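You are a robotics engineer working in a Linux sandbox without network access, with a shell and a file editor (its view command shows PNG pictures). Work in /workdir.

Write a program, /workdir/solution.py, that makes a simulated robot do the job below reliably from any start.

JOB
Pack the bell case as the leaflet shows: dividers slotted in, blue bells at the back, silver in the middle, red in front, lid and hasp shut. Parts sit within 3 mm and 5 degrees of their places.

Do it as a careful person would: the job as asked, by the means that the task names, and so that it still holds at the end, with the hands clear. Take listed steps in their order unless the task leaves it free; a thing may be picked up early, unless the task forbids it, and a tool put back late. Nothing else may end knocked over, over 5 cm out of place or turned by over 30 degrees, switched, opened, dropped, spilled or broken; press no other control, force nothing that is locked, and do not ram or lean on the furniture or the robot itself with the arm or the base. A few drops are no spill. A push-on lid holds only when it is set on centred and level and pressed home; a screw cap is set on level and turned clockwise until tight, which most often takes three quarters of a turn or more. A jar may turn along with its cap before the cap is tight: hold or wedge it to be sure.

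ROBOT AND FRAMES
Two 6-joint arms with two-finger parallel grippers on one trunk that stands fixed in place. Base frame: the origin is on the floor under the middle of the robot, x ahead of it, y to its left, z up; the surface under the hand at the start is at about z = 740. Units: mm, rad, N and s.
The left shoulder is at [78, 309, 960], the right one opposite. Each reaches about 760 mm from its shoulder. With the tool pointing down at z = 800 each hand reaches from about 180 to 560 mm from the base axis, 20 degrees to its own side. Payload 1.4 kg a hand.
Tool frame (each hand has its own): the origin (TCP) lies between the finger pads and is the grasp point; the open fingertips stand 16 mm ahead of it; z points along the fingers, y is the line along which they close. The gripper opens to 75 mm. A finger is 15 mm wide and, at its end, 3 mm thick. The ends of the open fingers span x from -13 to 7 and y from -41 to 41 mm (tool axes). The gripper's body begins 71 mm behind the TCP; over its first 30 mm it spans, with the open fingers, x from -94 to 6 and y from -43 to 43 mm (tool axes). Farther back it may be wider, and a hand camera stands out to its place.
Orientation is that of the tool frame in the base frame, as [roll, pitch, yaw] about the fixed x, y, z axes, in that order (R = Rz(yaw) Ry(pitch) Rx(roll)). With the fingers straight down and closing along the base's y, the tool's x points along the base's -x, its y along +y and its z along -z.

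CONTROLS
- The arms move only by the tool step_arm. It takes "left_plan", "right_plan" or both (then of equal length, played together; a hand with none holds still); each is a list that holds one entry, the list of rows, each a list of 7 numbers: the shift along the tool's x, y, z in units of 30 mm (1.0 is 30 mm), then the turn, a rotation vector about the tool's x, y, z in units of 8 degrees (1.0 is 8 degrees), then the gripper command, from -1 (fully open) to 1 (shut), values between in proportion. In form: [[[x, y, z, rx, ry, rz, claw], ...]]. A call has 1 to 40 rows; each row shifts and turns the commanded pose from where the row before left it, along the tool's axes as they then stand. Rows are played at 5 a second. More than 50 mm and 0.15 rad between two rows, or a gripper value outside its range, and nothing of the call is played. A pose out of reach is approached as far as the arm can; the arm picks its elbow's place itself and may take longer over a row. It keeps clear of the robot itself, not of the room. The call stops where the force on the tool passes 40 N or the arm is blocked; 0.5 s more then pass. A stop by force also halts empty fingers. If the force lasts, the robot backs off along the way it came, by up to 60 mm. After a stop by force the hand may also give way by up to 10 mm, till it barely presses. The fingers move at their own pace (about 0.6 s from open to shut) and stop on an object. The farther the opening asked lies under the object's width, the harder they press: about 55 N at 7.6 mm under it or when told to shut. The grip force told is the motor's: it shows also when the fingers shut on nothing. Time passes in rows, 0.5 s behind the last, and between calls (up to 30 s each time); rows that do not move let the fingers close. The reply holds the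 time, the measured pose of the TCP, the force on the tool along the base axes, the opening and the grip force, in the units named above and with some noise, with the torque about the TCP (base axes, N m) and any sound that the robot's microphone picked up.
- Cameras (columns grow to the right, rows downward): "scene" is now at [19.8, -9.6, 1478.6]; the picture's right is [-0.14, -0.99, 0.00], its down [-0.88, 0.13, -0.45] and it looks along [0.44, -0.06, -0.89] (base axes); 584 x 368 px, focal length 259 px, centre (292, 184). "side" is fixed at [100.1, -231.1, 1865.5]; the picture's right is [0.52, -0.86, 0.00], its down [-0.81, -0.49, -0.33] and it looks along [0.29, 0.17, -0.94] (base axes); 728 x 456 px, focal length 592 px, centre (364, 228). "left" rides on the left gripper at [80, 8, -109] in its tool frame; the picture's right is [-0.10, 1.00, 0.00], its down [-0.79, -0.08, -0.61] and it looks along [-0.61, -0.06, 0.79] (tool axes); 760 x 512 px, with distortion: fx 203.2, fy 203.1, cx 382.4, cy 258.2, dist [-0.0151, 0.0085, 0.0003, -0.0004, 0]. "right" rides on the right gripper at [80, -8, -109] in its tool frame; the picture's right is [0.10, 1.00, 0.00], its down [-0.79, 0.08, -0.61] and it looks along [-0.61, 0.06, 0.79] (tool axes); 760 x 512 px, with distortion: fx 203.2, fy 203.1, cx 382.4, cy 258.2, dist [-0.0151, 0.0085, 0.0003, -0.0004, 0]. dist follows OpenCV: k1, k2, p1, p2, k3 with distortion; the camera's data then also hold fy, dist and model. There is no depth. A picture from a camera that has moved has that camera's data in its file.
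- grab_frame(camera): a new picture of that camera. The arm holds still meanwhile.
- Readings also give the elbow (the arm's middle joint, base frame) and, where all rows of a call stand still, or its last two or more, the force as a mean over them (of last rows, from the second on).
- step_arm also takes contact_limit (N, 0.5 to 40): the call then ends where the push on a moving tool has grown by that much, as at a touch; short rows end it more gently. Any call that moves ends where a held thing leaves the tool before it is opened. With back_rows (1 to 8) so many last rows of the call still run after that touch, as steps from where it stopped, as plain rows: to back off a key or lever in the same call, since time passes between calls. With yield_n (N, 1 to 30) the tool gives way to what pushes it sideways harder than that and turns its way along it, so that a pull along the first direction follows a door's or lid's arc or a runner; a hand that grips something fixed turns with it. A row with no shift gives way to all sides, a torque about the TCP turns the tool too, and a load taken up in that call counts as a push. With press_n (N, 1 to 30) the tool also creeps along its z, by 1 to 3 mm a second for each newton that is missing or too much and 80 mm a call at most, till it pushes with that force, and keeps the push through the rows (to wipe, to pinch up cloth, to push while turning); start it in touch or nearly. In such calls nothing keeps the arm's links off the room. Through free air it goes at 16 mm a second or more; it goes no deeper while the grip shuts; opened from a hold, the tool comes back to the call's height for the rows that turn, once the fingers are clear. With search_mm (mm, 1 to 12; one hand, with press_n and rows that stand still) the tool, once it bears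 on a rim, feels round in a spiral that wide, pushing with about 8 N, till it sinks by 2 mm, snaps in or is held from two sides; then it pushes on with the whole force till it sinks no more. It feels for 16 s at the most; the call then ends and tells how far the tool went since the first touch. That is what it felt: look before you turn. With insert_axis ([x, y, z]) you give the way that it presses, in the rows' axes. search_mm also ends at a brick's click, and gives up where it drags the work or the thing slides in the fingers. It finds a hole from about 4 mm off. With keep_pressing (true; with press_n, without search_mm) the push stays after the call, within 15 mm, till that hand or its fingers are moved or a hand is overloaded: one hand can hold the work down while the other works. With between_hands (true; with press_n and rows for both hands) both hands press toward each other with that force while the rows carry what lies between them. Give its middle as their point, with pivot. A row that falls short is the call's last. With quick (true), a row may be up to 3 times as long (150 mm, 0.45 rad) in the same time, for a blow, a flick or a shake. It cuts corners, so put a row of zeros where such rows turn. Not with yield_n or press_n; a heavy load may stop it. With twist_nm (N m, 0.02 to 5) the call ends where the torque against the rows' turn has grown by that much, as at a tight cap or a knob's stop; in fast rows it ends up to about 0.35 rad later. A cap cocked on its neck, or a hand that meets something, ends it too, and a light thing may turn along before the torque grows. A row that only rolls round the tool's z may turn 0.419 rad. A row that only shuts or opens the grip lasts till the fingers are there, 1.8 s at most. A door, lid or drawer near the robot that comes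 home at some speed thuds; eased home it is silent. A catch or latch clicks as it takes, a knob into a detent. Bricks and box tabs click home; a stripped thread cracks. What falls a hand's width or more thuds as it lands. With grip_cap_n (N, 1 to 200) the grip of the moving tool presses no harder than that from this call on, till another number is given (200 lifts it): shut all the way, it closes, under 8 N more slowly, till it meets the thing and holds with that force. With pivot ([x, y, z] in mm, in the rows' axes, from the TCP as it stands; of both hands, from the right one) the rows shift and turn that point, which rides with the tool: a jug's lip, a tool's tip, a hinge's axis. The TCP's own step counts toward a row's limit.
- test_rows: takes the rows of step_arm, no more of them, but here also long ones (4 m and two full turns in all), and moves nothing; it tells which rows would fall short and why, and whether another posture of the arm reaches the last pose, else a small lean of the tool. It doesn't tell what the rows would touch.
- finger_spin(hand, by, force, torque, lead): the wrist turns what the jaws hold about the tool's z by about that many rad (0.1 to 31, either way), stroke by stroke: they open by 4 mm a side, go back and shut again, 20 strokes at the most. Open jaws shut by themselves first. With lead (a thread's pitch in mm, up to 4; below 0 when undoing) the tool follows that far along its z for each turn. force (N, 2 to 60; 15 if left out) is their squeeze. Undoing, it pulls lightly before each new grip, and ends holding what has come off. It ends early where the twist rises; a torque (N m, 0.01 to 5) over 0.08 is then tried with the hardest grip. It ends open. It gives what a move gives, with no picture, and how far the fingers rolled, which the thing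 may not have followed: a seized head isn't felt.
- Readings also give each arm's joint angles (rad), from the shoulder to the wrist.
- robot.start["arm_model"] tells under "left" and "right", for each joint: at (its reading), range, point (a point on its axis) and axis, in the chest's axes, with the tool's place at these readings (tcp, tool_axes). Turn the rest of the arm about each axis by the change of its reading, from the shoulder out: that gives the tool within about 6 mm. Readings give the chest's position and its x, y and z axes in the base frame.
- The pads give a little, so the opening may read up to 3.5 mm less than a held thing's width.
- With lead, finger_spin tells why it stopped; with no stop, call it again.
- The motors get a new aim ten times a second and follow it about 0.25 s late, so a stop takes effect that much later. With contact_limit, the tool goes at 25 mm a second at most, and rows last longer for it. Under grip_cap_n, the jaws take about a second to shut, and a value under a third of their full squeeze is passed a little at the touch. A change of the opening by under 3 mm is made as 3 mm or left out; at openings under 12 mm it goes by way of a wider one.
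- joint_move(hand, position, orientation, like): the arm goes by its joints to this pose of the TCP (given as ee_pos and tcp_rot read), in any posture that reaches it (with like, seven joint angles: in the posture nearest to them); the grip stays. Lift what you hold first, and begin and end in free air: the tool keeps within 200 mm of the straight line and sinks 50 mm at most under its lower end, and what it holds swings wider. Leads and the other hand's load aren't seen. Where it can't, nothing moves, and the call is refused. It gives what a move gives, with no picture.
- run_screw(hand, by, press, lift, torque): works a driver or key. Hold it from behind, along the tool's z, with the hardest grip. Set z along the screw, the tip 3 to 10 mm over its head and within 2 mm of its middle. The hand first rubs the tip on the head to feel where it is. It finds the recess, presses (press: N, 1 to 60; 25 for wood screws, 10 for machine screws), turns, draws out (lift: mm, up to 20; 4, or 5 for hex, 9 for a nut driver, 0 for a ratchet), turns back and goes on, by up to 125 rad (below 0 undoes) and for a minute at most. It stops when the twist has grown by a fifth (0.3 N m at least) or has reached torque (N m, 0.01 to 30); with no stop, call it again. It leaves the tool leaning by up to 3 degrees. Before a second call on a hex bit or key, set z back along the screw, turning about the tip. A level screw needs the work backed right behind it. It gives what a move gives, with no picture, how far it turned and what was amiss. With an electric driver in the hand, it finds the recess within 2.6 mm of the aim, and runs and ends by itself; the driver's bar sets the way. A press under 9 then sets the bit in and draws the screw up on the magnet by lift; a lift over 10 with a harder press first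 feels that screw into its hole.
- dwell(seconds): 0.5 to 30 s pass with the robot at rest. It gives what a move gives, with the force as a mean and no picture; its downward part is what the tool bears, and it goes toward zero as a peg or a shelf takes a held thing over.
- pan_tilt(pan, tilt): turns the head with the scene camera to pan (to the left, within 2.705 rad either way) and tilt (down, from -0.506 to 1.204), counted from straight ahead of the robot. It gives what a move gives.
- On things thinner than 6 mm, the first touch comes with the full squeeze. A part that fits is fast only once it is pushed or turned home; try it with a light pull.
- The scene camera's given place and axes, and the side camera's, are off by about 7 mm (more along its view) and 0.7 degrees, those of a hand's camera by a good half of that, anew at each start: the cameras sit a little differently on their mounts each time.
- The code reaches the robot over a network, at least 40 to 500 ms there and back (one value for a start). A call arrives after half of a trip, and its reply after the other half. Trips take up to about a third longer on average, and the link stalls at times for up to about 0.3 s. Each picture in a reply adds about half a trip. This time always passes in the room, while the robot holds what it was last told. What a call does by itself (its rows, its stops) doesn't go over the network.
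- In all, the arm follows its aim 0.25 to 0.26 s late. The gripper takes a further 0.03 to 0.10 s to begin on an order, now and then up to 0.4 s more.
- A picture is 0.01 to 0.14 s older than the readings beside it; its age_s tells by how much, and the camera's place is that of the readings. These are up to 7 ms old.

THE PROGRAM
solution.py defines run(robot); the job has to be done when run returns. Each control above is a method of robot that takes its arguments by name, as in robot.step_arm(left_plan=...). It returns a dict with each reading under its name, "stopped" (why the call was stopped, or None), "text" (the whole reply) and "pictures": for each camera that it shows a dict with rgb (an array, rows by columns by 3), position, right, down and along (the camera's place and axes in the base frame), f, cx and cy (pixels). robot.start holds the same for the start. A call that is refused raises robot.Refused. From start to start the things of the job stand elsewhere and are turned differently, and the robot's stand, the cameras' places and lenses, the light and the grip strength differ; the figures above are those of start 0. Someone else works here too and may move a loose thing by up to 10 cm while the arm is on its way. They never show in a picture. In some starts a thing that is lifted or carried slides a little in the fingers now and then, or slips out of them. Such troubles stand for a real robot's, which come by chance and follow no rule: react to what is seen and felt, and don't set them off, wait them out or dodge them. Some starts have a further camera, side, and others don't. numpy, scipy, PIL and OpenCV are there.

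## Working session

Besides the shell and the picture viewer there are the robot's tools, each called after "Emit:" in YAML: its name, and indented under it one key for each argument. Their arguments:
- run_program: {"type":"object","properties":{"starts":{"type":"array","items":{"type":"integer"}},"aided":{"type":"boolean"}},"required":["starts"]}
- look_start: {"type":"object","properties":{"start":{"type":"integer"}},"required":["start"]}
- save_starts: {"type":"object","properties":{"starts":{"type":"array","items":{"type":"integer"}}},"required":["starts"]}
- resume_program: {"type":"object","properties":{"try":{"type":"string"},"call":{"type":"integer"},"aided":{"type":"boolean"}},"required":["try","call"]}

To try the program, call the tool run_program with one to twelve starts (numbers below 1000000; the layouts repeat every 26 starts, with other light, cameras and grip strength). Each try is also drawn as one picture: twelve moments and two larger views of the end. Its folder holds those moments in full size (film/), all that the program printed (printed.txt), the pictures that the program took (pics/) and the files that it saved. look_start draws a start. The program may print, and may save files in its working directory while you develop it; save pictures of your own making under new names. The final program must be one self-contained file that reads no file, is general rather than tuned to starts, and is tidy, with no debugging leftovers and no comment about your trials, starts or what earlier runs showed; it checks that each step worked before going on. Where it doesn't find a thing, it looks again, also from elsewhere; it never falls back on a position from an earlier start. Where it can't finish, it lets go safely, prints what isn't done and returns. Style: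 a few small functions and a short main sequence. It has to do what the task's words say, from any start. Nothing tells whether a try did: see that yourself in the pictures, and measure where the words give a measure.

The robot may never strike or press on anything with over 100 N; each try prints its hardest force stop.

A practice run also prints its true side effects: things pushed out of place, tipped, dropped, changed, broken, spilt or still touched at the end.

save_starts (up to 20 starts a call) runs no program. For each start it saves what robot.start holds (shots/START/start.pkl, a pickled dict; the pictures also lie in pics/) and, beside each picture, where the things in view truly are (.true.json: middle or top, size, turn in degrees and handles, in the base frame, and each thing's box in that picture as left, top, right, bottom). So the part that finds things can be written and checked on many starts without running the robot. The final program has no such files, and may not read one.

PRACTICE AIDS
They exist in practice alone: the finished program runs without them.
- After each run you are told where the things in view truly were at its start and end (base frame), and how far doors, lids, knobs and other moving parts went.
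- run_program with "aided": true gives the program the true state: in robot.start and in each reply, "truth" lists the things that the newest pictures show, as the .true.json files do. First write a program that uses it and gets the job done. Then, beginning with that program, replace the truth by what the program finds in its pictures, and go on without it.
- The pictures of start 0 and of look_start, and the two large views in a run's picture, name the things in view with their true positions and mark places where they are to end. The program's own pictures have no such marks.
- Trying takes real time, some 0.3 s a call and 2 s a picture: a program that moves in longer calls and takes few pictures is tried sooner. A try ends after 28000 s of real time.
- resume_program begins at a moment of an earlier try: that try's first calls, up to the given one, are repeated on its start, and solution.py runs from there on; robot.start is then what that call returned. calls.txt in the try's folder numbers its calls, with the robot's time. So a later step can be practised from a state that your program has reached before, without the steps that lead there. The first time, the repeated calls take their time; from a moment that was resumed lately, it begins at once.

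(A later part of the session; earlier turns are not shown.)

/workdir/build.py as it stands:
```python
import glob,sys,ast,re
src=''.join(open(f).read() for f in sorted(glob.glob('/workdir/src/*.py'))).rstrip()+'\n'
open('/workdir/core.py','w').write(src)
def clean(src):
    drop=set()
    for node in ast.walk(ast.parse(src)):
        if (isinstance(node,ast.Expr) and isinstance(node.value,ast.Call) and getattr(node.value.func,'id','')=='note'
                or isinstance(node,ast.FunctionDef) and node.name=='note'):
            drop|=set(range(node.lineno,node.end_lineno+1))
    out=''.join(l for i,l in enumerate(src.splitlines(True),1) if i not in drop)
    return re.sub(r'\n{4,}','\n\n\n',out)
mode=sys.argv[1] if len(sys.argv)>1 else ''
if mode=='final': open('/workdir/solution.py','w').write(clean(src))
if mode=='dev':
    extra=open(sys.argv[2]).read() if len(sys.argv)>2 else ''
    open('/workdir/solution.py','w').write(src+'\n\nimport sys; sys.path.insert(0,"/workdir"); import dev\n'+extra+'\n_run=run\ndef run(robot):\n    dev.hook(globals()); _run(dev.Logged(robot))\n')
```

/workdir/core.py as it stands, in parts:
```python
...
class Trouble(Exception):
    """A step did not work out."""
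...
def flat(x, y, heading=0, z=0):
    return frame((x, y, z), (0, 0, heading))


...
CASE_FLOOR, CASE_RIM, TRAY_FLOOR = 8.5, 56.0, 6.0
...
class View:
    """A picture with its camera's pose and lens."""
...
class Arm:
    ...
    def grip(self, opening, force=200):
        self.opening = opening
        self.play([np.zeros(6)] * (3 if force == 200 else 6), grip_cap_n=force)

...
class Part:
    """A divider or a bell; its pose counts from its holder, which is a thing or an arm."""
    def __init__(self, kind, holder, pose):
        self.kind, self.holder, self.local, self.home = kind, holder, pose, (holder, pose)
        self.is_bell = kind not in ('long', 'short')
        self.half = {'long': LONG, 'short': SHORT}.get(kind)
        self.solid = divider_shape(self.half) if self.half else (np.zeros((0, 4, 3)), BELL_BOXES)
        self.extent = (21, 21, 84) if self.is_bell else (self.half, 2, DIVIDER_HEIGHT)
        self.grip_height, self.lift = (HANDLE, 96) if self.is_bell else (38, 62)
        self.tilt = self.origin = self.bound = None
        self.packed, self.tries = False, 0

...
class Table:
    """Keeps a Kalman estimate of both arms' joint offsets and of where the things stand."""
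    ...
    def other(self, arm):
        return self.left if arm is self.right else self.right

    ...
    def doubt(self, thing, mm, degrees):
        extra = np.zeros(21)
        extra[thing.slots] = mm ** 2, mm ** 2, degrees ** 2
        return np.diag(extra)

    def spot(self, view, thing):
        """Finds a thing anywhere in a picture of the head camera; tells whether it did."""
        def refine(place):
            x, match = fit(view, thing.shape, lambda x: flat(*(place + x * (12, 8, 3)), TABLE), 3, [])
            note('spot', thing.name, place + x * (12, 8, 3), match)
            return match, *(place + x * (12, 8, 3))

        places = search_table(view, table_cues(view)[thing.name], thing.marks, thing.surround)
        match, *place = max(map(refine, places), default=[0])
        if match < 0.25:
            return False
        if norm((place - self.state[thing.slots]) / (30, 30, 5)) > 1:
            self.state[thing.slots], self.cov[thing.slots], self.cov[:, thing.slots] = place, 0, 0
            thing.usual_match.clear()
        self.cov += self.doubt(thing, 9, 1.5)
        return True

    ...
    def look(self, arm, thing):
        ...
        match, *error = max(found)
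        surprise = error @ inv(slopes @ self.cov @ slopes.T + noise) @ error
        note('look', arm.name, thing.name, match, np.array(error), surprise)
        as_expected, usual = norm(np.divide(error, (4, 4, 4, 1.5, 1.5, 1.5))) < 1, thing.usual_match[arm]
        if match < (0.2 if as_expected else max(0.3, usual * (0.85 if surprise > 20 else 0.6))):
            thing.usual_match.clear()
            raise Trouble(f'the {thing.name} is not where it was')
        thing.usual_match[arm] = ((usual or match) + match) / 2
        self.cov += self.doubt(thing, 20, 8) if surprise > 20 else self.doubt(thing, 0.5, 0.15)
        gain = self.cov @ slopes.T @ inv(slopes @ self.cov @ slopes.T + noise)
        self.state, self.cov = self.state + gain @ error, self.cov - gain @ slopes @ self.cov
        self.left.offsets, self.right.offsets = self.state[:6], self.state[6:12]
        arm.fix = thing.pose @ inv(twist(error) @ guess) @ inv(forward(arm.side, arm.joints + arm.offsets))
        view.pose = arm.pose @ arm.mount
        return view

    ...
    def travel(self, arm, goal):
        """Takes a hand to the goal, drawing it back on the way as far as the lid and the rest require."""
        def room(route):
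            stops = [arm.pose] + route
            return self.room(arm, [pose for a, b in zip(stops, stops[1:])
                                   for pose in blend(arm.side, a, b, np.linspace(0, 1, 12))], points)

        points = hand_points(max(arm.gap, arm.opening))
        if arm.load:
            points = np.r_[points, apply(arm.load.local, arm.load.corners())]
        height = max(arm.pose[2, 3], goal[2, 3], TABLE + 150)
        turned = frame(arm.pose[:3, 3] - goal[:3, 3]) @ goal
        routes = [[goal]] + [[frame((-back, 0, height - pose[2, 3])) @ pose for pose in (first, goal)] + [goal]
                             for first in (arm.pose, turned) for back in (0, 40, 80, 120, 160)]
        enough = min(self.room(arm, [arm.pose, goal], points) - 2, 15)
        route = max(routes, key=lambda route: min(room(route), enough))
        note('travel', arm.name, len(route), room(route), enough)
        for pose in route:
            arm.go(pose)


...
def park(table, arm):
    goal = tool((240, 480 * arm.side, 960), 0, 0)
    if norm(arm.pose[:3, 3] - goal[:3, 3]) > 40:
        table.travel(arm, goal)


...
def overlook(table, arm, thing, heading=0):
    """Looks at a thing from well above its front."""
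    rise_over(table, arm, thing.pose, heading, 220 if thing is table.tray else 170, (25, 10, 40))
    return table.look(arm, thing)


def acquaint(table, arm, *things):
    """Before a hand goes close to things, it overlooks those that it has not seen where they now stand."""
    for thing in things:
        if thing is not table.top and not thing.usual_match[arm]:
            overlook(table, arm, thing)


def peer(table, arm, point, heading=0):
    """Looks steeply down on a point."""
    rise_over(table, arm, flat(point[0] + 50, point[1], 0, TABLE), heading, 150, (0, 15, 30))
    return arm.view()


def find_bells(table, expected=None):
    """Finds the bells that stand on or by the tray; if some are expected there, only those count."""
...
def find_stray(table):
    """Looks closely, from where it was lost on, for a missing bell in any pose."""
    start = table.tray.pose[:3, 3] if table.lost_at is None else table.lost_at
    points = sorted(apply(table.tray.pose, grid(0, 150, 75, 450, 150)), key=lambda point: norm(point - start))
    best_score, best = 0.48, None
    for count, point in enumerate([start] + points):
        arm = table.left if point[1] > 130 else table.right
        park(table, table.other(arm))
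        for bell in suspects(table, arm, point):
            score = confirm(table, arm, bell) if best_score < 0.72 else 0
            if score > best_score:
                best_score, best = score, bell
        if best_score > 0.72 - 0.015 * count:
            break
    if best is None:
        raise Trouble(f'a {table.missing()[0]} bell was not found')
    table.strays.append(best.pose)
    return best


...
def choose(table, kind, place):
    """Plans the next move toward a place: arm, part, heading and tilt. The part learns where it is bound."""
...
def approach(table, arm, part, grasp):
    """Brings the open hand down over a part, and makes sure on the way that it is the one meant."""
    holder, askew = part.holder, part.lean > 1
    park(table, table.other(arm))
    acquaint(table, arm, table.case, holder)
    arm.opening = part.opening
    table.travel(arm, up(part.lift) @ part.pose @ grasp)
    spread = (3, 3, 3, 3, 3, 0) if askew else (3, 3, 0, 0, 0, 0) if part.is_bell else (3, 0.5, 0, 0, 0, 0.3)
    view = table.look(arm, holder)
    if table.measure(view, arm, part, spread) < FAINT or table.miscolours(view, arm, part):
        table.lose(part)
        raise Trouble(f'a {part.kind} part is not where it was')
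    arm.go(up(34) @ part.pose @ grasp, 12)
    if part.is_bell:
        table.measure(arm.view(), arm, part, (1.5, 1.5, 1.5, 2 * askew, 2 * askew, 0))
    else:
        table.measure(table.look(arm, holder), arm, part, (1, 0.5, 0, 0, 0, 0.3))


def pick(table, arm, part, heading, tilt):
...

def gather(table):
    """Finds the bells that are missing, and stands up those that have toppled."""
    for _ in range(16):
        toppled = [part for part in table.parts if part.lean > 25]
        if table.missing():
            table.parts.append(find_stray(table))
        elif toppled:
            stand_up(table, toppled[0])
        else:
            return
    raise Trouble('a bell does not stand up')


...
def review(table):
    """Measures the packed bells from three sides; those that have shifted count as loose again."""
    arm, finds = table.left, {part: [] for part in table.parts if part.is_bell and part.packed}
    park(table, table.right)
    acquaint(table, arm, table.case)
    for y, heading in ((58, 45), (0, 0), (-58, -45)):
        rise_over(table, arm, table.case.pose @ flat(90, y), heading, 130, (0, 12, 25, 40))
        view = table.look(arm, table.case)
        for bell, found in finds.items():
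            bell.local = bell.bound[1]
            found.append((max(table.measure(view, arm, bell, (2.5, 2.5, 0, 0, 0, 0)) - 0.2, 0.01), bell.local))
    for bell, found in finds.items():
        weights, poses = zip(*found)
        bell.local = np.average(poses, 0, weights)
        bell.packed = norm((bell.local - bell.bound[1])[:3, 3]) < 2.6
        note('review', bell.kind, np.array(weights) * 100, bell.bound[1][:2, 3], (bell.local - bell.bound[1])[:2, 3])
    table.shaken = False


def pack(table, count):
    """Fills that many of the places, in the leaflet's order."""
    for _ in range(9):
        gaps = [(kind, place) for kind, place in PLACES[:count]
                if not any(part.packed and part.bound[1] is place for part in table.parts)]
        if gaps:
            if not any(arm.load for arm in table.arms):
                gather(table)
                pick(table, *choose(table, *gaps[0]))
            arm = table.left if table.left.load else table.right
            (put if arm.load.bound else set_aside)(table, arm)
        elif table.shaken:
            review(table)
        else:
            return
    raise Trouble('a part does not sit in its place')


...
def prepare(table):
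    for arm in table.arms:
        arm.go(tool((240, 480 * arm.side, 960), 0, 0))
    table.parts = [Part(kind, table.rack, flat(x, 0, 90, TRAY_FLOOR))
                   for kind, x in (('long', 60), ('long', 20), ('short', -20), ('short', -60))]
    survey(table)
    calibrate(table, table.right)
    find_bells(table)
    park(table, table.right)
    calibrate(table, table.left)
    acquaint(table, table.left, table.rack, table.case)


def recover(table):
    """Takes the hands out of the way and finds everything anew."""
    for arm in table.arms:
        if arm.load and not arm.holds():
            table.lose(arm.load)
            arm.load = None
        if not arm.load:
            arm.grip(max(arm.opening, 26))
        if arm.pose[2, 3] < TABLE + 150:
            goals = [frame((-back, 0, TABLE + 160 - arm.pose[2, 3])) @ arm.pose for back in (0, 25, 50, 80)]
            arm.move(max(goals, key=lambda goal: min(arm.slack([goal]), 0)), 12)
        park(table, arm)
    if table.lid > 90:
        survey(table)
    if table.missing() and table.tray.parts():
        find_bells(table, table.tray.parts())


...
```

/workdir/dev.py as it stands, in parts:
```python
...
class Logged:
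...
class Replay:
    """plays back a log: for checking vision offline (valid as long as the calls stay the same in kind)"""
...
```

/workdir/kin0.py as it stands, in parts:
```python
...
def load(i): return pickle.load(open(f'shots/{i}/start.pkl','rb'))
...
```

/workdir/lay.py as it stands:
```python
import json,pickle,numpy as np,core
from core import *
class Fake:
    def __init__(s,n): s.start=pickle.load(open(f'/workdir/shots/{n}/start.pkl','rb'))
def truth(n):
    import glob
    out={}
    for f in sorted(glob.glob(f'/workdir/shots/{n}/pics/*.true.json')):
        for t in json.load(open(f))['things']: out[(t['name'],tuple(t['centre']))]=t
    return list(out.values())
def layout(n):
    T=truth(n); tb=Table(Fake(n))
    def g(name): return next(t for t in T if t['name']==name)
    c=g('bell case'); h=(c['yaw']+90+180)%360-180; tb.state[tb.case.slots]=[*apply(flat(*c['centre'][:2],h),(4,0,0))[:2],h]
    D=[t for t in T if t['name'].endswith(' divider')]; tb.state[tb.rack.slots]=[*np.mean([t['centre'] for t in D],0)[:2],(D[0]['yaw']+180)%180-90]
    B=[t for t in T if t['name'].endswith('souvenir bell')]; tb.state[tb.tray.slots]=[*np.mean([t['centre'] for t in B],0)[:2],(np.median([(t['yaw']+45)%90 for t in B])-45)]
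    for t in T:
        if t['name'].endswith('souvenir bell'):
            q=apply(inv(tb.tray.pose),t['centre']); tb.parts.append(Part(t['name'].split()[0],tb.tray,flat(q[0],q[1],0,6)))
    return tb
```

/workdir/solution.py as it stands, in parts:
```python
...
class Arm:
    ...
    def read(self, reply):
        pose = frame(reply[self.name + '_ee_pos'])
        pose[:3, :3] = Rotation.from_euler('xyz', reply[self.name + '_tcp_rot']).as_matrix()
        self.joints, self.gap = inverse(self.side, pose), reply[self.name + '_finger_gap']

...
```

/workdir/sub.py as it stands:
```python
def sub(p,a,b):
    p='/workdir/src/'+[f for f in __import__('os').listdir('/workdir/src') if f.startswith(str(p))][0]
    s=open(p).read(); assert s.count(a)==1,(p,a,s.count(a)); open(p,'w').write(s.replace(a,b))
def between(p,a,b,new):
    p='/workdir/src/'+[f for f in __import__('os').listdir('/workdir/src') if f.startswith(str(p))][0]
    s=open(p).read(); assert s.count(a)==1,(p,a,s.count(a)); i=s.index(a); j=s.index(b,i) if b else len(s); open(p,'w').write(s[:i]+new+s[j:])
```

```bash
cd /workdir && grep -n "spot rack\|TROUBLE\|look left rack" runs/050_start91/notes.txt | head -30; cat runs/050_start91/printed.txt; ls runs/050_start91/pics | head; sed -n 60,81p src/20_shapes.py
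```

```text
5:  4 spot rack [459.9 342.8  60.4] 0.27
6:  4 spot rack [388.4 383.3  60.4] 0.18
7:  4 spot rack [352.0 404.5  60.2] 0.16
8:  4 spot rack [491.8 325.1  61.3] 0.20
81: 13 look left rack 0.29 [20.4 15.2 18.5 -1.9  1.6  5.1] 4.92
82: 13 TROUBLE the rack is not where it was
88: 18 spot rack [459.9 342.8  60.3] 0.27
89: 18 spot rack [388.5 383.2  60.5] 0.18
90: 18 spot rack [352.0 404.5  60.2] 0.16
91: 18 spot rack [491.4 325.1  61.0] 0.20
100: 22 spot rack [459.9 342.8  60.4] 0.27
101: 22 spot rack [388.5 383.2  60.5] 0.18
102: 22 spot rack [352.0 404.5  60.2] 0.16
103: 22 spot rack [451.1 359.5 -29.7] 0.55
176: 31 look left rack 0.65 [ -3.6 -18.1   3.7   0.6   0.7   3.9] 3.12
181: 35 look left rack 0.58 [-0.3  0.6  1.7 -1.3  0.4  0.3] 2.04
183: 37 look left rack 0.56 [ 0.1 -0.2  0.9 -0.8  0.4  0.2] 1.08
211: 87 look left rack 0.69 [ 0.6  2.2  1.0 -1.1 -0.3  0.1] 2.97
213: 89 look left rack 0.67 [ 0.6  1.4  1.0 -1.1 -0.3  0.1] 2.47
237:125 look left rack 0.62 [ 0.2  1.0  1.1 -1.0 -0.4  0.1] 2.31
239:127 look left rack 0.59 [ 0.9  0.5  1.0 -1.0 -0.4  0.3] 2.16
263:159 look left rack 0.60 [-0.2  1.2  0.8 -0.8 -0.5 -0.1] 1.86
265:161 look left rack 0.58 [ 0.7  0.4  1.3 -0.8 -0.5  0.2] 1.87
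438:374 TROUBLE stopped in row 8 (right hand): the held thing left the tool; the commanded pose is now the measured one
444:379 spot rack [448.7 361.1 -29.4] 0.61
445:379 spot rack [432.7 358.5  60.5] 0.36
446:379 spot rack [458.2 344.1  60.6] 0.39
447:379 spot rack [448.7 361.2 -29.4] 0.61
Trouble: the rack is not where it was
Trouble: stopped in row 8 (right hand): the held thing left the tool; the commanded pose is now the measured one
000_left.json
000_left.png
000_right.json
000_right.png
000_scene.json
000_scene.png
000_side.json
000_side.png
005_scene.json
005_scene.png
    return np.concatenate(edges), [box((-85.5, -94.5, 0), (85.5, 94.5, 103.6))]


def case_shape():
    edges = [ring(85.5, 94.5, CASE_RIM, ANY), ring(78, 87, CASE_RIM, GREENER), ring(78, 87, 7.8, (-1, -1, -1), 9),
             ring(85.4, 94.4, 0, LIGHTER), moved(lid_pose(100), ring(85.5, 94.5, 0, LIGHTER))]
    edges += [line((-85.5, s * 94.5, 0), (-85.5, s * 94.5, CASE_RIM), (-1, s, 0), LIGHTER) for s in (1, -1)]
    boxes = walls(85.4, 94.4, CASE_RIM, 7.4)
    for quarter, (slot, wall) in enumerate([(26.25, 87), (29.25, 78)] * 2):
        turn = flat(0, 0, 90 * quarter)
        for x, s in product((slot, -slot), (1, -1)):
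            boxes.append(box((x + s * 1.8, wall - 5.4, 0), (x + s * 5.8, wall, 54), turn))
            edges += [moved(turn, line((x + s * off, wall - 5.4, 10), (x + s * off, wall - 5.4, 46), (s * side, 0, 0),
                                       GREENER, 9)) for off, side in ((1.8, 1), (5.8, -1))]
    return np.concatenate(edges), boxes


def rack_shape():
    edges = [ring(90, 99.8, 13.3, ANY), ring(90, 99.8, 0, LIGHTER), ring(85.4, 95.2, 13.3, REDDER)]
    return np.concatenate(edges), walls(90, 99.8, 13.3, 4.6)
```

```bash
cd /workdir && for d in runs/049_* runs/050_*; do echo -n "$d "; for t in case rack tray; do grep "spot $t" $d/notes.txt | awk -v t=$t 'NR==1{c=$1} $1==c{print $NF, $0}' | sort -k1,1nr | head -1 | cut -d' ' -f2- | tr -s ' ' | tr '\n' ' '; done; echo; done
```

```text
runs/049_start72  4 spot case [407.1 -17.3 -20.7] 0.67  4 spot rack [411.0 255.2 6.2] 0.61  4 spot tray [ 378.5 -294.2 -0.5] 0.53 
runs/049_start73  4 spot case [353.7 123.0 0.5] 0.68  4 spot rack [354.4 403.0 4.3] 0.62  4 spot tray [ 343.1 -166.0 0.6] 0.48 
runs/049_start74  4 spot case [419.9 -14.9 -2.7] 0.59  4 spot rack [397.6 260.1 0.8] 0.61  4 spot tray [ 388.2 -286.1 0.5] 0.44 
runs/049_start75  4 spot case [426.3 73.4 11.2] 0.63  4 spot rack [382.5 397.6 8.3] 0.58  4 spot tray [ 360.6 -191.9 -0.6] 0.39 
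runs/049_start76  4 spot case [389.6 181.1 -24.6] 0.57  4 spot rack [355.5 441.9 -13.7] 0.56  4 spot tray [332.9 -85.8 0.6] 0.38 
runs/049_start77  4 spot case [435.4 71.7 0.4] 0.57  4 spot rack [403.4 322.8 -18.9] 0.55  4 spot tray [ 384.2 -242.7 0.9] 0.38 
runs/049_start78  4 spot case [453.3 62.5 4.3] 0.59  4 spot rack [393.8 347.0 -11.2] 0.58  4 spot tray [ 393.5 -218.8 3.1] 0.40 
runs/049_start79  4 spot case [399.3 166.4 1.2] 0.71  4 spot rack [364.2 433.5 4.3] 0.63  4 spot tray [ 347.3 -137.1 -4.7] 0.44 
runs/049_start80  4 spot case [428.8 -32.0 6.7] 0.63  4 spot rack [401.2 259.4 8.9] 0.60  4 spot tray [ 376.0 -293.4 1.5] 0.52 
runs/049_start81  4 spot case [434.8 135.2 -21.6] 0.47  4 spot rack [418.6 465.0 34.2] 0.53  4 spot tray [ 381.3 -136.9 -0.3] 0.34 
runs/049_start82  4 spot case [518.9 161.6 8.1] 0.53  4 spot rack [464.5 425.6 2.2] 0.50  4 spot tray [ 450.0 -123.1 -3.7] 0.29 
runs/049_start83  4 spot case [472.1 136.0 11.6] 0.61  4 spot rack [428.1 389.9 -13.4] 0.58  4 spot tray [ 429.2 -129.6 4.5] 0.41 
runs/050_start72  4 spot case [406.9 -17.2 -20.7] 0.66  4 spot rack [410.9 255.2 6.2] 0.62  4 spot tray [ 378.5 -294.0 -0.5] 0.54 
runs/050_start84  4 spot case [448.0 41.4 -7.7] 0.59  4 spot rack [458.3 341.1 -1.5] 0.62  4 spot tray [ 429.0 -225.9 0.3] 0.45 
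runs/050_start85  4 spot case [400.4 119.0 -3.2] 0.51  4 spot rack [350.2 424.2 5.8] 0.56  4 spot tray [ 332.5 -142.2 -0.2] 0.36 
runs/050_start86  4 spot case [464.0 38.8 -10.1] 0.60  4 spot rack [452.2 337.7 -8.0] 0.59  4 spot tray [ 438.8 -208.2 0.4] 0.41 
runs/050_start87  4 spot case [421.1 152.4 1.1] 0.66  4 spot rack [392.4 442.0 13.2] 0.64  4 spot tray [ 379.4 -144.7 0.2] 0.46 
runs/050_start88  4 spot case [463.7 12.8 7.4] 0.63  4 spot rack [467.8 267.0 -18.1] 0.59  4 spot tray [ 438.2 -294.9 -0.5] 0.45 
runs/050_start89  4 spot case [452.6 40.2 -20.3] 0.61  4 spot rack [376.3 287.2 1.1] 0.57  4 spot tray [ 386.0 -241.4 1.4] 0.48 
runs/050_start90  4 spot case [518.4 133.6 14.5] 0.56  4 spot rack [443.1 384.3 4.2] 0.54  4 spot tray [ 441.1 -153.0 0.2] 0.31 
runs/050_start91  4 spot case [484.7 80.9 -2.1] 0.59  4 spot rack [459.9 342.8 60.4] 0.27  4 spot tray [ 435.9 -215.5 -0.3] 0.36 
runs/050_start92  4 spot case [444.2 -17.7 -16.4] 0.68  4 spot rack [399.8 253.6 -4.2] 0.63  4 spot tray [ 389.4 -274.3 4.7] 0.46 
runs/050_start93  4 spot case [424.9 126.8 4.0] 0.67  4 spot rack [409.9 417.1 -10.1] 0.68  4 spot tray [ 373.8 -116.9 0.1] 0.49 
runs/050_start94  4 spot case [462.0 56.0 22.8] 0.73  4 spot rack [415.2 331.9 16.4] 0.64  4 spot tray [ 384.1 -246.5 -0.6] 0.55 
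```

```bash
cd /workdir && rm -rf src_ctx10 && cp -r src src_ctx10 && cat > e1.py <<'E'
from sub import *
sub(50,"""        match, *place = max(map(refine, places), default=[0])
""","""        places += [(x, y, turn - np.copysign(90, turn)) for x, y, turn in places if abs(turn) > 30]  # nearly square
        match, *place = max(map(refine, places), default=[0])
""")
sub(50,"self.packed, self.tries = False, 0","self.packed, self.tries, self.setbacks = False, 0, 0")
sub(50,"""        self.cov += self.doubt(thing, 20, 8) if surprise > 20 else self.doubt(thing, 0.5, 0.15)
""","""        self.cov += self.doubt(thing, 0.5, 0.15)
        if surprise > 20:  # it has been moved
            self.cov += self.doubt(thing, 20, 8)
            thing.usual_match[self.other(arm)] = 0
""")
between(60,"def acquaint(","def peer(",'''def acquaint(table, arm, *things):
    """Lets a hand overlook those of the things that it has not seen where they now stand; tells if there were any."""
    park(table, table.other(arm))
    return [overlook(table, arm, thing) for thing in things if thing is not table.top and not thing.usual_match[arm]]


''')
sub(60,"""    park(table, table.other(arm))
    acquaint(table, arm, table.case, holder)
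    arm.opening = part.opening""","""    acquaint(table, arm, table.case, holder)
    arm.opening = part.opening""")
sub(60,"""    park(table, table.right)
    acquaint(table, arm, table.case)
    for y,""","""    acquaint(table, arm, table.case)
    for y,""")
sub(60,"""    park(table, table.other(arm))
    acquaint(table, arm, table.case)
    arm.opening = 0""","""    acquaint(table, arm, table.case)
    arm.opening = 0""")
sub(60,"""                gather(table)
                pick(table, *choose(table, *gaps[0]))
""","""                fetch(table, *gaps[0])
""")
sub(60,'''def pack(table, count):''','''def fetch(table, kind, place):
    """Picks up a part for a place; the move is planned anew if a first look has corrected the arm."""
    gather(table)
    arm, part, *grasp = choose(table, kind, place)
    if acquaint(table, arm, table.case, part.holder):
        arm, part, *grasp = choose(table, kind, place)
    pick(table, arm, part, *grasp)


def pack(table, count):''')
sub(60,"""    find_bells(table)
    park(table, table.right)
""","""    find_bells(table)
    acquaint(table, table.right, table.case)
    park(table, table.right)
""")
sub(60,'''    """Takes the hands out of the way and finds everything anew."""
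''','''    """Takes the hands out of the way and finds everything anew; a part that is held up twice is to be put back."""
''')
sub(60,"""        if not arm.load:
            arm.grip(max(arm.opening, 26))
""","""        if arm.load:
            arm.load.setbacks += 1
            if arm.load.setbacks % 2 == 0:
                arm.load.bound = None if arm.load.is_bell else arm.load.home
        else:
            arm.grip(max(arm.opening, 26))
""")
E
python3 e1.py && python3 build.py && cat > t32.py <<'E'
import dev,glob,core,numpy as np,sys
from core import *
np.set_printoptions(precision=1,suppress=True)
for d in sys.argv[1:]:
    R=dev.Replay(d); R._last={'text':'','left_force':0,'right_force':0}
    tb=Table(R); tb.parts=[Part(kind, tb.rack, flat(x, 0, 90, TRAY_FLOOR)) for kind, x in (('long', 60), ('long', 20), ('short', -20), ('short', -60))]
    pic=next(l[2]['pictures']['scene'] for l in R.L[1:] if 'scene' in l[2].get('pictures',{}))
    v=View(pic); got={}
    core.note=lambda *w: got.setdefault(w[1],[]).append((round(w[3],2),tuple(w[2].round())))
    for t in (tb.case,tb.rack,tb.tray): tb.spot(v,t)
    print(d,[ (k,max(x)[0],[int(q) for q in max(x)[1]]) for k,x in got.items()])
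E
python3 t32.py runs/050_start9[0-4] runs/049_start81
```

```text
runs/050_start90 [('case', np.float64(0.56), [518, 134, 15]), ('rack', np.float64(0.54), [443, 385, 4]), ('tray', np.float64(0.31), [441, -153, 0])]
runs/050_start91 [('case', np.float64(0.59), [485, 81, -2]), ('rack', np.float64(0.55), [451, 360, -30]), ('tray', np.float64(0.36), [436, -216, 0])]
runs/050_start92 [('case', np.float64(0.68), [444, -18, -16]), ('rack', np.float64(0.63), [400, 254, -4]), ('tray', np.float64(0.46), [390, -274, 5])]
runs/050_start93 [('case', np.float64(0.67), [425, 127, 4]), ('rack', np.float64(0.68), [410, 417, -10]), ('tray', np.float64(0.49), [374, -117, 0])]
runs/050_start94 [('case', np.float64(0.73), [462, 56, 23]), ('rack', np.float64(0.64), [415, 332, 16]), ('tray', np.float64(0.55), [384, -247, -1])]
runs/049_start81 [('case', np.float64(0.47), [435, 135, -21]), ('rack', np.float64(0.53), [419, 465, 34]), ('tray', np.float64(0.34), [381, -137, 0])]
```

```bash
cd /workdir && (python3 t7.py 0 0 0 1 2 3 4 5 6 7 8 9 10 11 12 > v/t7a.txt 2>&1 &) ; python3 t7.py 0 0 13 14 15 16 17 18 19 20 21 22 23 24 25 > v/t7b.txt 2>&1; sleep 20; cat v/t7a.txt v/t7b.txt | cut -c1-220
```

```text
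0  | blu7[j26 c-1 b18 e52] r40:2 r40:2 lid[j43 c99 b-4 e80]
1  | long1[j17 c2 b43 e96] l5:4 l5:4 lid[j26 c99 b-4 e107] hasp[j18 c-2 b9 e142]
2  | lid[j31 c99 b-4 e56]
3  | long1[j17 c2 b54 e78] l15:3 l15:3 lid[j29 c99 b-4 e90]
4  | long1[j17 c2 b63 e50] l5:4 l5:4 blu7[j17 c3 b22 e58] r24:-23 l40:-1 r24:-23 l40:-1 r24:-23 l40:8
5  | 
   rise left [ 435. -240.] 220 room 13 [-140.   40.  220.] -25.0
6  | long1[j17 c3 b56 e54] l15:4 l15:4
7  | long1[j17 c2 b46 e92] l15:3 l15:3 lid[j33 c99 b-4 e103]
   rise left [ 443. -221.] 220 room 20 [-140.   40.  220.] -25.0
8  | long1[j17 c3 b56 e46] l15:3 l15:3
9  | long1[j17 c2 b54 e80] l5:4 l5:4 lid[j32 c99 b-4 e94]
10  | 
   rise left [ 392. -238.] 220 room 17 [-140.   40.  220.] -25.0
11  | long1[j17 c1 b54 e53] l5:2 l5:2
   rise left [ 435. -241.] 220 room 19 [-200.   40.  220.] -25.0
13  | 
14  | long1[j17 c0 b54 e55] l35:1 l35:1 lid[j36 c99 b-4 e61]
15  | lid[j40 c99 b-4 e95]
16  | 
17  | long1[j17 c2 b54 e65] l5:3 l5:3
18  | 
19  | long1[j17 c0 b55 e62] l5:2 l5:2
20  | long1[j17 c2 b48 e47] l5:3 l5:3 lid[j41 c99 b-4 e66]
21  | lid[j29 c99 b-4 e108] hasp[j17 c-2 b-13 e65]
22  | lid[j31 c99 b-4 e56]
23  | lid[j42 c99 b-4 e92]
   rise right [400. 191.] 170 room 6 [  0. -40. 170.] 25.0
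24  | long1[j18 c1 b46 e91] l5:3 l5:3 lid[j21 c99 b-4 e108] hasp[j3 c5 b-5 e150]
25  | lid[j46 c99 b-4 e78]
```

```bash
cd /workdir && cat v/t7a.txt | tail -2 | cut -c1-200; cat > x_setback.py <<'E'
_put=put; _count={}
def put(table, arm):
    k=arm.load.kind; _count[k]=_count.get(k,0)+1
    if table.robot._start_flag and k in ('short','blue','red') and _count[k]<=2:
        raise Trouble('bench setback')
    return _put(table, arm)
dev.Logged._start_flag=True
E
python3 build.py dev x_setback.py; grep -n "class Logged" -A25 dev.py
```

```text
   rise left [ 392. -238.] 220 room 17 [-140.   40.  220.] -25.0
11  | long1[j17 c1 b54 e53] l5:2 l5:2
3:class Logged:
4-    def __init__(s, robot):
5-        s._r = robot; s.start = robot.start; s.Refused = robot.Refused; s._f = open('log.pkl', 'wb'); s.n = 0
6-        if not {'left', 'right'} <= set(robot.start.get('pictures', {})) or 'left_ee_pos' not in robot.start:
7-            s.start = dict(robot.dwell(seconds=1)); s.start['pictures'] = {c: robot.grab_frame(camera=c)['pictures'][c] for c in ('left', 'right')}
8-        s._put('start', {}, s.start)
9-    def _put(s, name, kw, r):
10-        pickle.dump((name, kw, r), s._f); s._f.flush()
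11-    def __getattr__(s, name):
12-        fn = getattr(s._r, name)
13-        def call(**kw):
14-            r = fn(**kw); s._last = r; s.n += 1; s._put(name, kw, r); return r
15-        return call
16-def read(path):
17-    out = []
18-    with open(path + '/log.pkl', 'rb') as f:
19-        while True:
20-            try: out.append(pickle.load(f))
21-            except EOFError: return out
22-def shots(path):
23-    """[(call number, camera, picture, last readings)]"""
24-    out = []; last = None
25-    for i, (name, kw, r) in enumerate(read(path)):
26-        if 'left_ee_pos' in r: last = r
27-        if name == 'grab_frame':
28-            for c, p in r['pictures'].items(): out.append((i, c, p, last))
```

```bash
cd /workdir && sleep 30; ps aux | grep t7.py | head -3; tail -2 v/t7a.txt | cut -c1-200
```

```text
agent     5422  0.0  0.0   4320  2664 ?        S    21:00   0:00 grep t7.py
11  | long1[j17 c1 b54 e53] l5:2 l5:2
12  | blu7[j17 c2 b17 e51] r24:-23 l40:-20 r24:-23 l40:-20 r24:-23 l40:3
```

Emit:
run_program:
  starts: [72,91]

```text
start 72: the program ran to its end; ended at 1081 s after 698 calls; force stops 0; side effects: none; picture: runs/051_start72/film.png
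truly, at the start (base frame, mm): bell case middle [408.0, -9.0, 768.0], turned -110.0 degrees; long divider middle [472.0, 270.0, 767.0], turned -83.0 degrees; short divider middle [392.0, 261.0, 767.0], turned -83.0 degrees; long divider middle [432.0, 266.0, 767.0], turned -83.0 degrees; short divider middle [353.0, 256.0, 767.0], turned -83.0 degrees; blue souvenir bell middle [460.0, -290.0, 788.0], turned 90.0 degrees; blue souvenir bell middle [310.0, -365.0, 788.0], turned 90.0 degrees; blue souvenir bell middle [385.0, -215.0, 788.0], turned 90.0 degrees; silver souvenir bell middle [310.0, -215.0, 788.0], turned 90.0 degrees; silver souvenir bell middle [460.0, -365.0, 788.0], turned 90.0 degrees; silver souvenir bell middle [385.0, -290.0, 788.0], turned 90.0 degrees; red souvenir bell middle [385.0, -365.0, 788.0], turned 90.0 degrees; red souvenir bell middle [460.0, -215.0, 788.0], turned 90.0 degrees; red souvenir bell middle [310.0, -290.0, 788.0], turned 90.0 degrees; brass hasp middle [534.0, -55.0, 991.0], turned to 80.0 degrees (shut 0.0, open 100.0); bell case lid middle [537.0, -56.0, 877.0], turned to 100.0 degrees (shut 0.0, open 100.0)
truly, at the end (base frame, mm): bell case middle [408.0, -10.0, 768.0], turned -110.0 degrees; long divider middle [387.0, -2.0, 769.0], turned -110.0 degrees; short divider middle [401.0, -39.0, 769.0], turned -20.0 degrees; long divider middle [436.0, -20.0, 769.0], turned -110.0 degrees; short divider middle [421.0, 17.0, 769.0], turned -20.0 degrees; blue souvenir bell middle [441.0, -83.0, 790.0], turned 142.0 degrees; blue souvenir bell middle [481.0, 26.0, 790.0], turned 129.0 degrees; blue souvenir bell middle [460.0, -27.0, 790.0], turned 70.0 degrees; silver souvenir bell middle [412.0, -10.0, 790.0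], turned 94.0 degrees; silver souvenir bell middle [391.0, -67.0, 790.0], turned 118.0 degrees; silver souvenir bell middle [431.0, 45.0, 790.0], turned 130.0 degrees; red souvenir bell middle [362.0, 7.0, 790.0], turned 118.0 degrees; red souvenir bell middle [344.0, -48.0, 790.0], turned 93.0 degrees; red souvenir bell middle [382.0, 61.0, 790.0], turned 153.0 degrees; divider tray middle [411.0, 263.0, 753.0], turned -83.0 degrees; souvenir bell tray middle [385.0, -290.0, 747.0], turned -90.0 degrees
truly, parts that move: brass hasp turns from 0 (shut) to 100 (open) degrees: 80 at the start, -0 to 80.1 on the way, -0 at the end; bell case lid turns from 0 (shut) to 100 (open) degrees: 100 at the start, -0 to 100 on the way, -0 at the end
Trouble: bench setback
Trouble: bench setback
Trouble: bench setback
Trouble: bench setback
Trouble: bench setback
Trouble: bench setback

start 91: the program ran to its end; ended at 1232 s after 725 calls; force stops 0; side effects: none; picture: runs/051_start91/film.png
truly, at the start (base frame, mm): bell case middle [477.0, 63.0, 768.0], turned -91.0 degrees; long divider middle [497.0, 312.0, 767.0], turned -119.0 degrees; short divider middle [427.0, 351.0, 767.0], turned -119.0 degrees; long divider middle [462.0, 331.0, 767.0], turned -119.0 degrees; short divider middle [392.0, 370.0, 767.0], turned -119.0 degrees; blue souvenir bell middle [510.0, -240.0, 788.0], turned 90.0 degrees; blue souvenir bell middle [360.0, -315.0, 788.0], turned 90.0 degrees; blue souvenir bell middle [435.0, -165.0, 788.0], turned 90.0 degrees; silver souvenir bell middle [360.0, -165.0, 788.0], turned 90.0 degrees; silver souvenir bell middle [510.0, -315.0, 788.0], turned 90.0 degrees; silver souvenir bell middle [435.0, -240.0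, 788.0], turned 90.0 degrees; red souvenir bell middle [435.0, -315.0, 788.0], turned 90.0 degrees; red souvenir bell middle [506.0, -178.0, 788.0], turned 49.0 degrees; red souvenir bell middle [360.0, -240.0, 788.0], turned 90.0 degrees; brass hasp middle [611.0, 60.0, 991.0], turned to 80.0 degrees (shut 0.0, open 100.0); bell case lid middle [615.0, 60.0, 877.0], turned to 100.0 degrees (shut 0.0, open 100.0)
truly, at the end (base frame, mm): bell case middle [477.0, 63.0, 768.0], turned -92.0 degrees; short divider middle [481.0, 34.0, 769.0], turned 178.0 degrees; long divider middle [455.0, 64.0, 769.0], turned 89.0 degrees; short divider middle [482.0, 92.0, 769.0], turned 178.0 degrees; blue souvenir bell middle [533.0, 61.0, 790.0], turned 42.0 degrees; blue souvenir bell middle [533.0, 4.0, 790.0], turned 101.0 degrees; blue souvenir bell middle [533.0, 120.0, 790.0], turned 123.0 degrees; silver souvenir bell middle [482.0, 121.0, 790.0], turned 114.0 degrees; silver souvenir bell middle [481.0, 5.0, 790.0], turned 126.0 degrees; silver souvenir bell middle [482.0, 64.0, 790.0], turned 113.0 degrees; red souvenir bell middle [428.0, 6.0, 790.0], turned 125.0 degrees; red souvenir bell middle [431.0, 123.0, 790.0], turned 74.0 degrees; red souvenir bell middle [429.0, 64.0, 790.0], turned 108.0 degrees; divider tray middle [443.0, 342.0, 753.0], turned -119.0 degrees; souvenir bell tray middle [435.0, -240.0, 747.0], turned -90.0 degrees
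truly, parts that move: brass hasp turns from 0 (shut) to 100 (open) degrees: 80 at the start, -0 to 80.2 on the way, -0 at the end; bell case lid turns from 0 (shut) to 100 (open) degrees: 100 at the start, -0 to 100 on the way, -0 at the end
Trouble: bench setback
Trouble: bench setback
Trouble: bench setback
Trouble: bench setback
Trouble: stopped in row 7 (right hand): the held thing left the tool; the commanded pose is now the measured one
Trouble: bench setback
Trouble: bench setback
Trouble: stopped in row 8 (right hand): the held thing left the tool; the commanded pose is now the measured one
```

View /workdir/runs/051_start91/film.png

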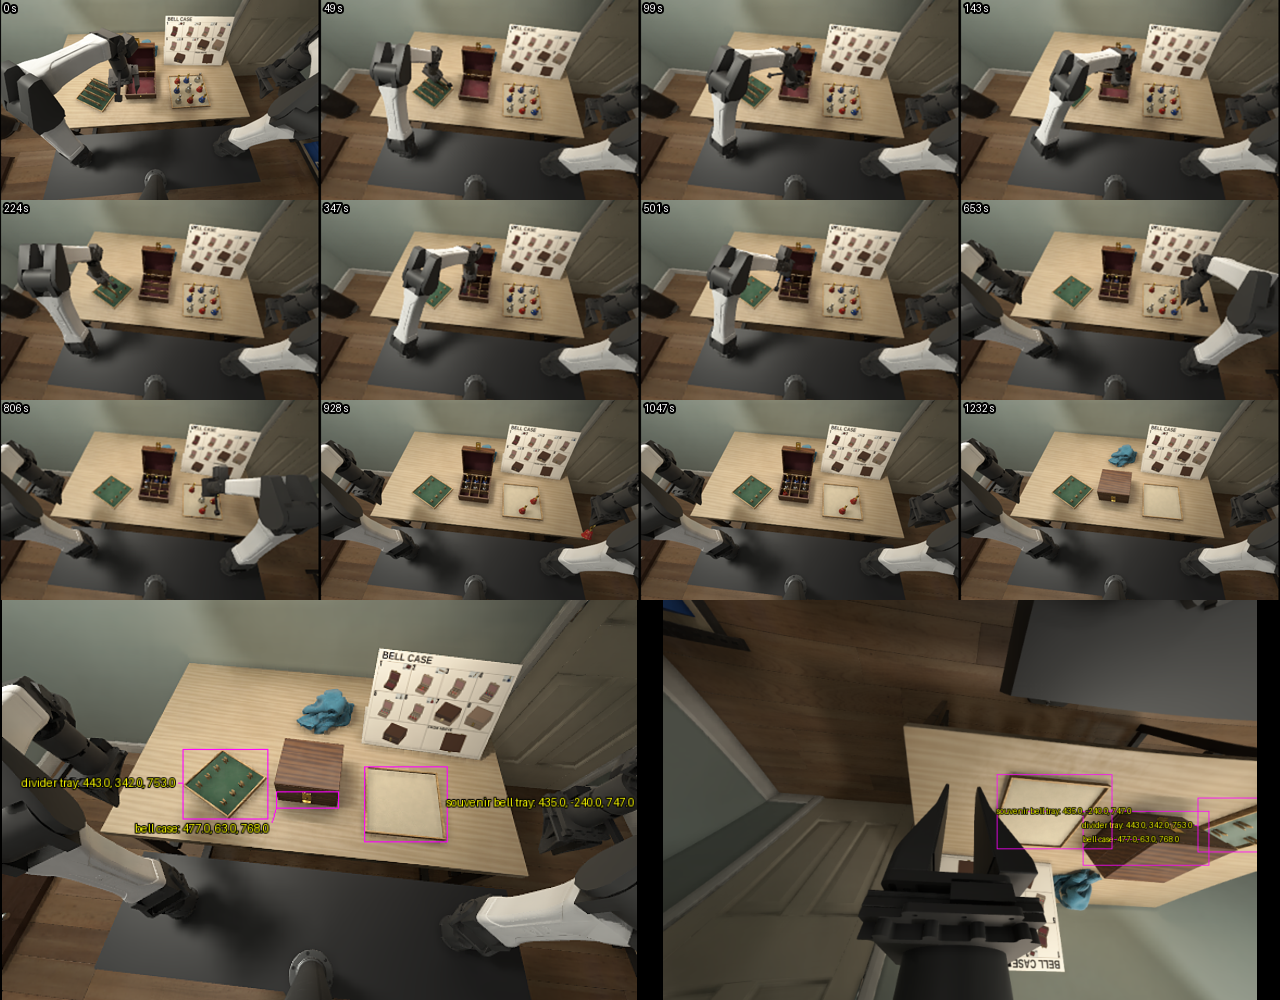

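```bash
cd /workdir && grep -n " put \|TROUBLE\|review\|aside\|hasp\| lid " runs/051_start91/notes.txt | cut -c1-150; grep -n " put \|TROUBLE\|review\|aside\|hasp\| lid " runs/051_start72/notes.txt | cut -c1-150; grep "look" runs/051_start72/notes.txt | awk '$NF>10' | cut -c1-120
```

```text
116: 58 put long [0.0 0.0 0.3 0.0 0.0 0.0] 0.84
144:101 put long [0.0 0.0 0.3 0.0 0.0 0.0] -0.56
152:110 TROUBLE bench setback
168:115 TROUBLE bench setback
205:152 put short [0.0 0.0 0.3 0.0 0.0 0.0] 0.14
235:193 put short [0.0 0.0 0.0 0.0 0.0 0.0] 0.14
261:227 put short [0.0 0.0 0.1 0.0 0.0 0.0] 0.14
280:241 TROUBLE bench setback
296:245 TROUBLE bench setback
311:248 aside 14.00 40 [119.4 715.1   0.0]
454:307 put blue [-1.8  0.0  0.0  0.0  0.0  0.0] 1.89
497:361 put blue [-0.3 -1.1  0.0  0.0  0.0  0.0] 1.89
506:370 TROUBLE stopped in row 7 (right hand): the held thing left the tool; the commanded pose is now the measured one
723:431 put blue [1.1 0.8 0.0 0.0 0.0 0.0] 1.89
764:483 put silver [-0.7 -0.3  0.0  0.0  0.0  0.0] 1.33
800:529 put silver [0.3 0.6 0.0 0.0 0.0 0.0] 1.33
839:563 put silver [1.1 0.3 0.0 0.0 0.0 0.0] 1.33
853:574 TROUBLE bench setback
870:578 TROUBLE bench setback
886:581 aside 13.99 32 [-30.0  90.0   6.0]
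1028:618 put red [ 0.1 -0.3  0.0  0.0  0.0  0.0] 1.33
1037:627 TROUBLE stopped in row 8 (right hand): the held thing left the tool; the commanded pose is now the measured one
1250:672 put red [ 0.2 -0.3  0.0  0.0  0.0  0.0] 0.77
1283:703 put red [0.4 0.2 0.0 0.0 0.0 0.0] 0.77
1288:712 lid 28 -0.20 25.90 False [-3.7  1.1  3.0]
1292:717 hasp 79.93 0.55 [1.8 1.2 0.8] [26.9 26.6 26.6 21.6 55.1 54.6 54.1 45.6]
1295:720 hasp 0.25 0.65 [-0.3 -0.1  0.2] [65.1 65.0 45.0 14.4 13.0 20.0 18.4 10.6]
1298:723 hasp -1.59 0.74 [ 0.0 -1.0  1.2] [73.8 74.1 43.0 16.9  9.4 11.4 18.9 16.7]
116: 62 put long [0.0 0.0 0.4 0.0 0.0 0.0] 0.14
144: 99 put long [0.0 0.0 0.4 0.0 0.0 0.0] -0.56
152:107 TROUBLE bench setback
166:112 TROUBLE bench setback
197:143 put short [ 0.0  0.0 -0.2  0.0  0.0  0.0] 0.14
223:191 put short [0.0 0.0 0.7 0.0 0.0 0.0] 0.14
243:213 put short [ 0.0  0.0 -0.2  0.0  0.0  0.0] 0.14
258:224 TROUBLE bench setback
272:228 TROUBLE bench setback
285:231 aside 13.99 40 [  60.0 -240.0    0.0]
423:284 put blue [-0.1 -0.3  0.0  0.0  0.0  0.0] 1.89
465:325 put blue [-1.0  1.2  0.0  0.0  0.0  0.0] 1.89
504:367 put blue [0.4 0.5 0.0 0.0 0.0 0.0] 1.89
541:403 put silver [-1.3 -0.9  0.0  0.0  0.0  0.0] 0.77
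576:446 put silver [-0.4  0.1  0.0  0.0  0.0  0.0] 0.77
611:477 put silver [ 0.1 -0.8  0.0  0.0  0.0  0.0] 1.33
625:486 TROUBLE bench setback
639:490 TROUBLE bench setback
652:493 aside 14.00 24 [  60.0 -150.0    0.0]
807:550 put red [-1.8 -1.6  0.0  0.0  0.0  0.0] 0.77
838:581 put red [-0.9 -2.2  0.0  0.0  0.0  0.0] 0.77
869:607 put red [-0.4 -2.1  0.0  0.0  0.0  0.0] 0.77
911:643 put red [-1.1 -0.6  0.0  0.0  0.0  0.0] 0.77
944:671 put red [ 0.9 -0.0  0.0  0.0  0.0  0.0] 1.33
949:681 lid 24 -0.80 25.90 True [-4.2  2.6  4.1]
953:690 hasp 80.56 0.53 [1.8 0.9 0.6] [22.8 22.4 18.2 23.3 21.9 53.1 52.5 45.7]
956:693 hasp 0.31 0.63 [-0.4 -0.2 -0.0] [62.6 62.4 45.2  7.7  8.8  8.9 18.6 18.4]
959:696 hasp 0.05 0.64 [-0.2 -0.3  0.2] [63.8 63.7 46.2  6.2  9.0  9.7 16.5 16.1]
 14 look right case 0.61 [-31.1   0.3  -2.2   0.4   1.1  -1.3] 19.29
286 look right tray 0.42 [-25.1  13.3  14.8  -0.8   1.4  -1.4] 11.30
690 look left case 0.64 [-9.7  1.4 -2.0 -0.4  0.3 -0.7] 16.19
693 look left case 0.75 [-7.5 -0.2 -1.4 -0.5  0.0 -0.2] 10.42
```

```bash
cd /workdir && python3 build.py final && wc -l solution.py && awk 'length>120{print FILENAME": "FNR": "length}' solution.py; grep -n "note\|bench\|_last\|open(\|debug" solution.py; python3 -m pyflakes solution.py 2>&1 | head; cat > lint.py <<'E'
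import ast,re
src=open('/workdir/solution.py').read(); t=ast.parse(src)
for f in ast.walk(t):
    if isinstance(f,ast.FunctionDef):
        st={n.id for n in ast.walk(f) if isinstance(n,ast.Name) and isinstance(n.ctx,ast.Store)}|{a.arg for a in f.args.args}
        ld={n.id for n in ast.walk(f) if isinstance(n,ast.Name) and isinstance(n.ctx,ast.Load)}
        if st-ld-{'_','self'}: print('unused in',f.name,st-ld-{'_','self'})
        if len(re.findall(r'\b'+f.name+r'\b',src))<2 and f.name not in('run','__init__'): print('never called',f.name)
        if f.end_lineno-f.lineno>30: print('long',f.name,f.end_lineno-f.lineno+1)
for n in t.body:
    if isinstance(n,ast.Assign):
        for x in ast.walk(n.targets[0]):
            if isinstance(x,ast.Name) and len(re.findall(r'\b'+x.id+r'\b',src))<2: print('unused const',x.id)
    if isinstance(n,(ast.Import,ast.ImportFrom)):
        for a in n.names:
            if len(re.findall(r'\b'+(a.asname or a.name)+r'\b',src))<2: print('unused import',a.name)
attrs={n.attr for n in ast.walk(t) if isinstance(n,ast.Attribute) and isinstance(n.ctx,ast.Store)}-{n.attr for n in ast.walk(t) if isinstance(n,ast.Attribute) and isinstance(n.ctx,ast.Load)}
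print('attrs only stored',attrs)
E
python3 lint.py; sed -n 1,60p solution.py
```

```text
1423 solution.py
python3.13: No module named pyflakes
long put 37
long look 34
attrs only stored set()
"""Packs the bell case: dividers, bells by colour, lid and hasp.

The head camera finds the case, the divider rack and the bell tray roughly. The hand cameras then
fit edge models to them, which both places them exactly and calibrates the arms. Units are mm and
degrees. A thing's frame stands on the table, with x away from the robot and y to its left.
"""
from collections import Counter
from itertools import product
from types import SimpleNamespace

import cv2
import numpy as np
from numpy.linalg import inv, norm
from scipy.spatial.transform import Rotation

TABLE = 740.0


class Trouble(Exception):
    """A step did not work out."""


# ---------------------------------------------------------------- geometry

def frame(shift=(0, 0, 0), turn=(0, 0, 0)):
    pose = np.eye(4)
    pose[:3, :3] = cv2.Rodrigues(np.radians(np.array(turn, float)))[0]
    pose[:3, 3] = shift
    return pose


def twist(six):
    return frame(six[:3], six[3:])


def untwist(pose):
    return np.r_[pose[:3, 3], Rotation.from_matrix(pose[:3, :3]).as_rotvec(degrees=True)]


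def flat(x, y, heading=0, z=0):
    return frame((x, y, z), (0, 0, heading))


def up(height):
    return frame((0, 0, height))


def tool(place, heading, tilt):
    """Hand pose with the fingers leaning from straight down toward the heading."""
    return frame(place, (0, 0, heading)) @ frame(turn=(0, 180 - tilt, 0))


def apply(pose, points):
    return np.asarray(points) @ pose[:3, :3].T + pose[:3, 3]


def unit(vectors):
    return vectors / (norm(vectors, axis=-1, keepdims=True) + 1e-9)
```

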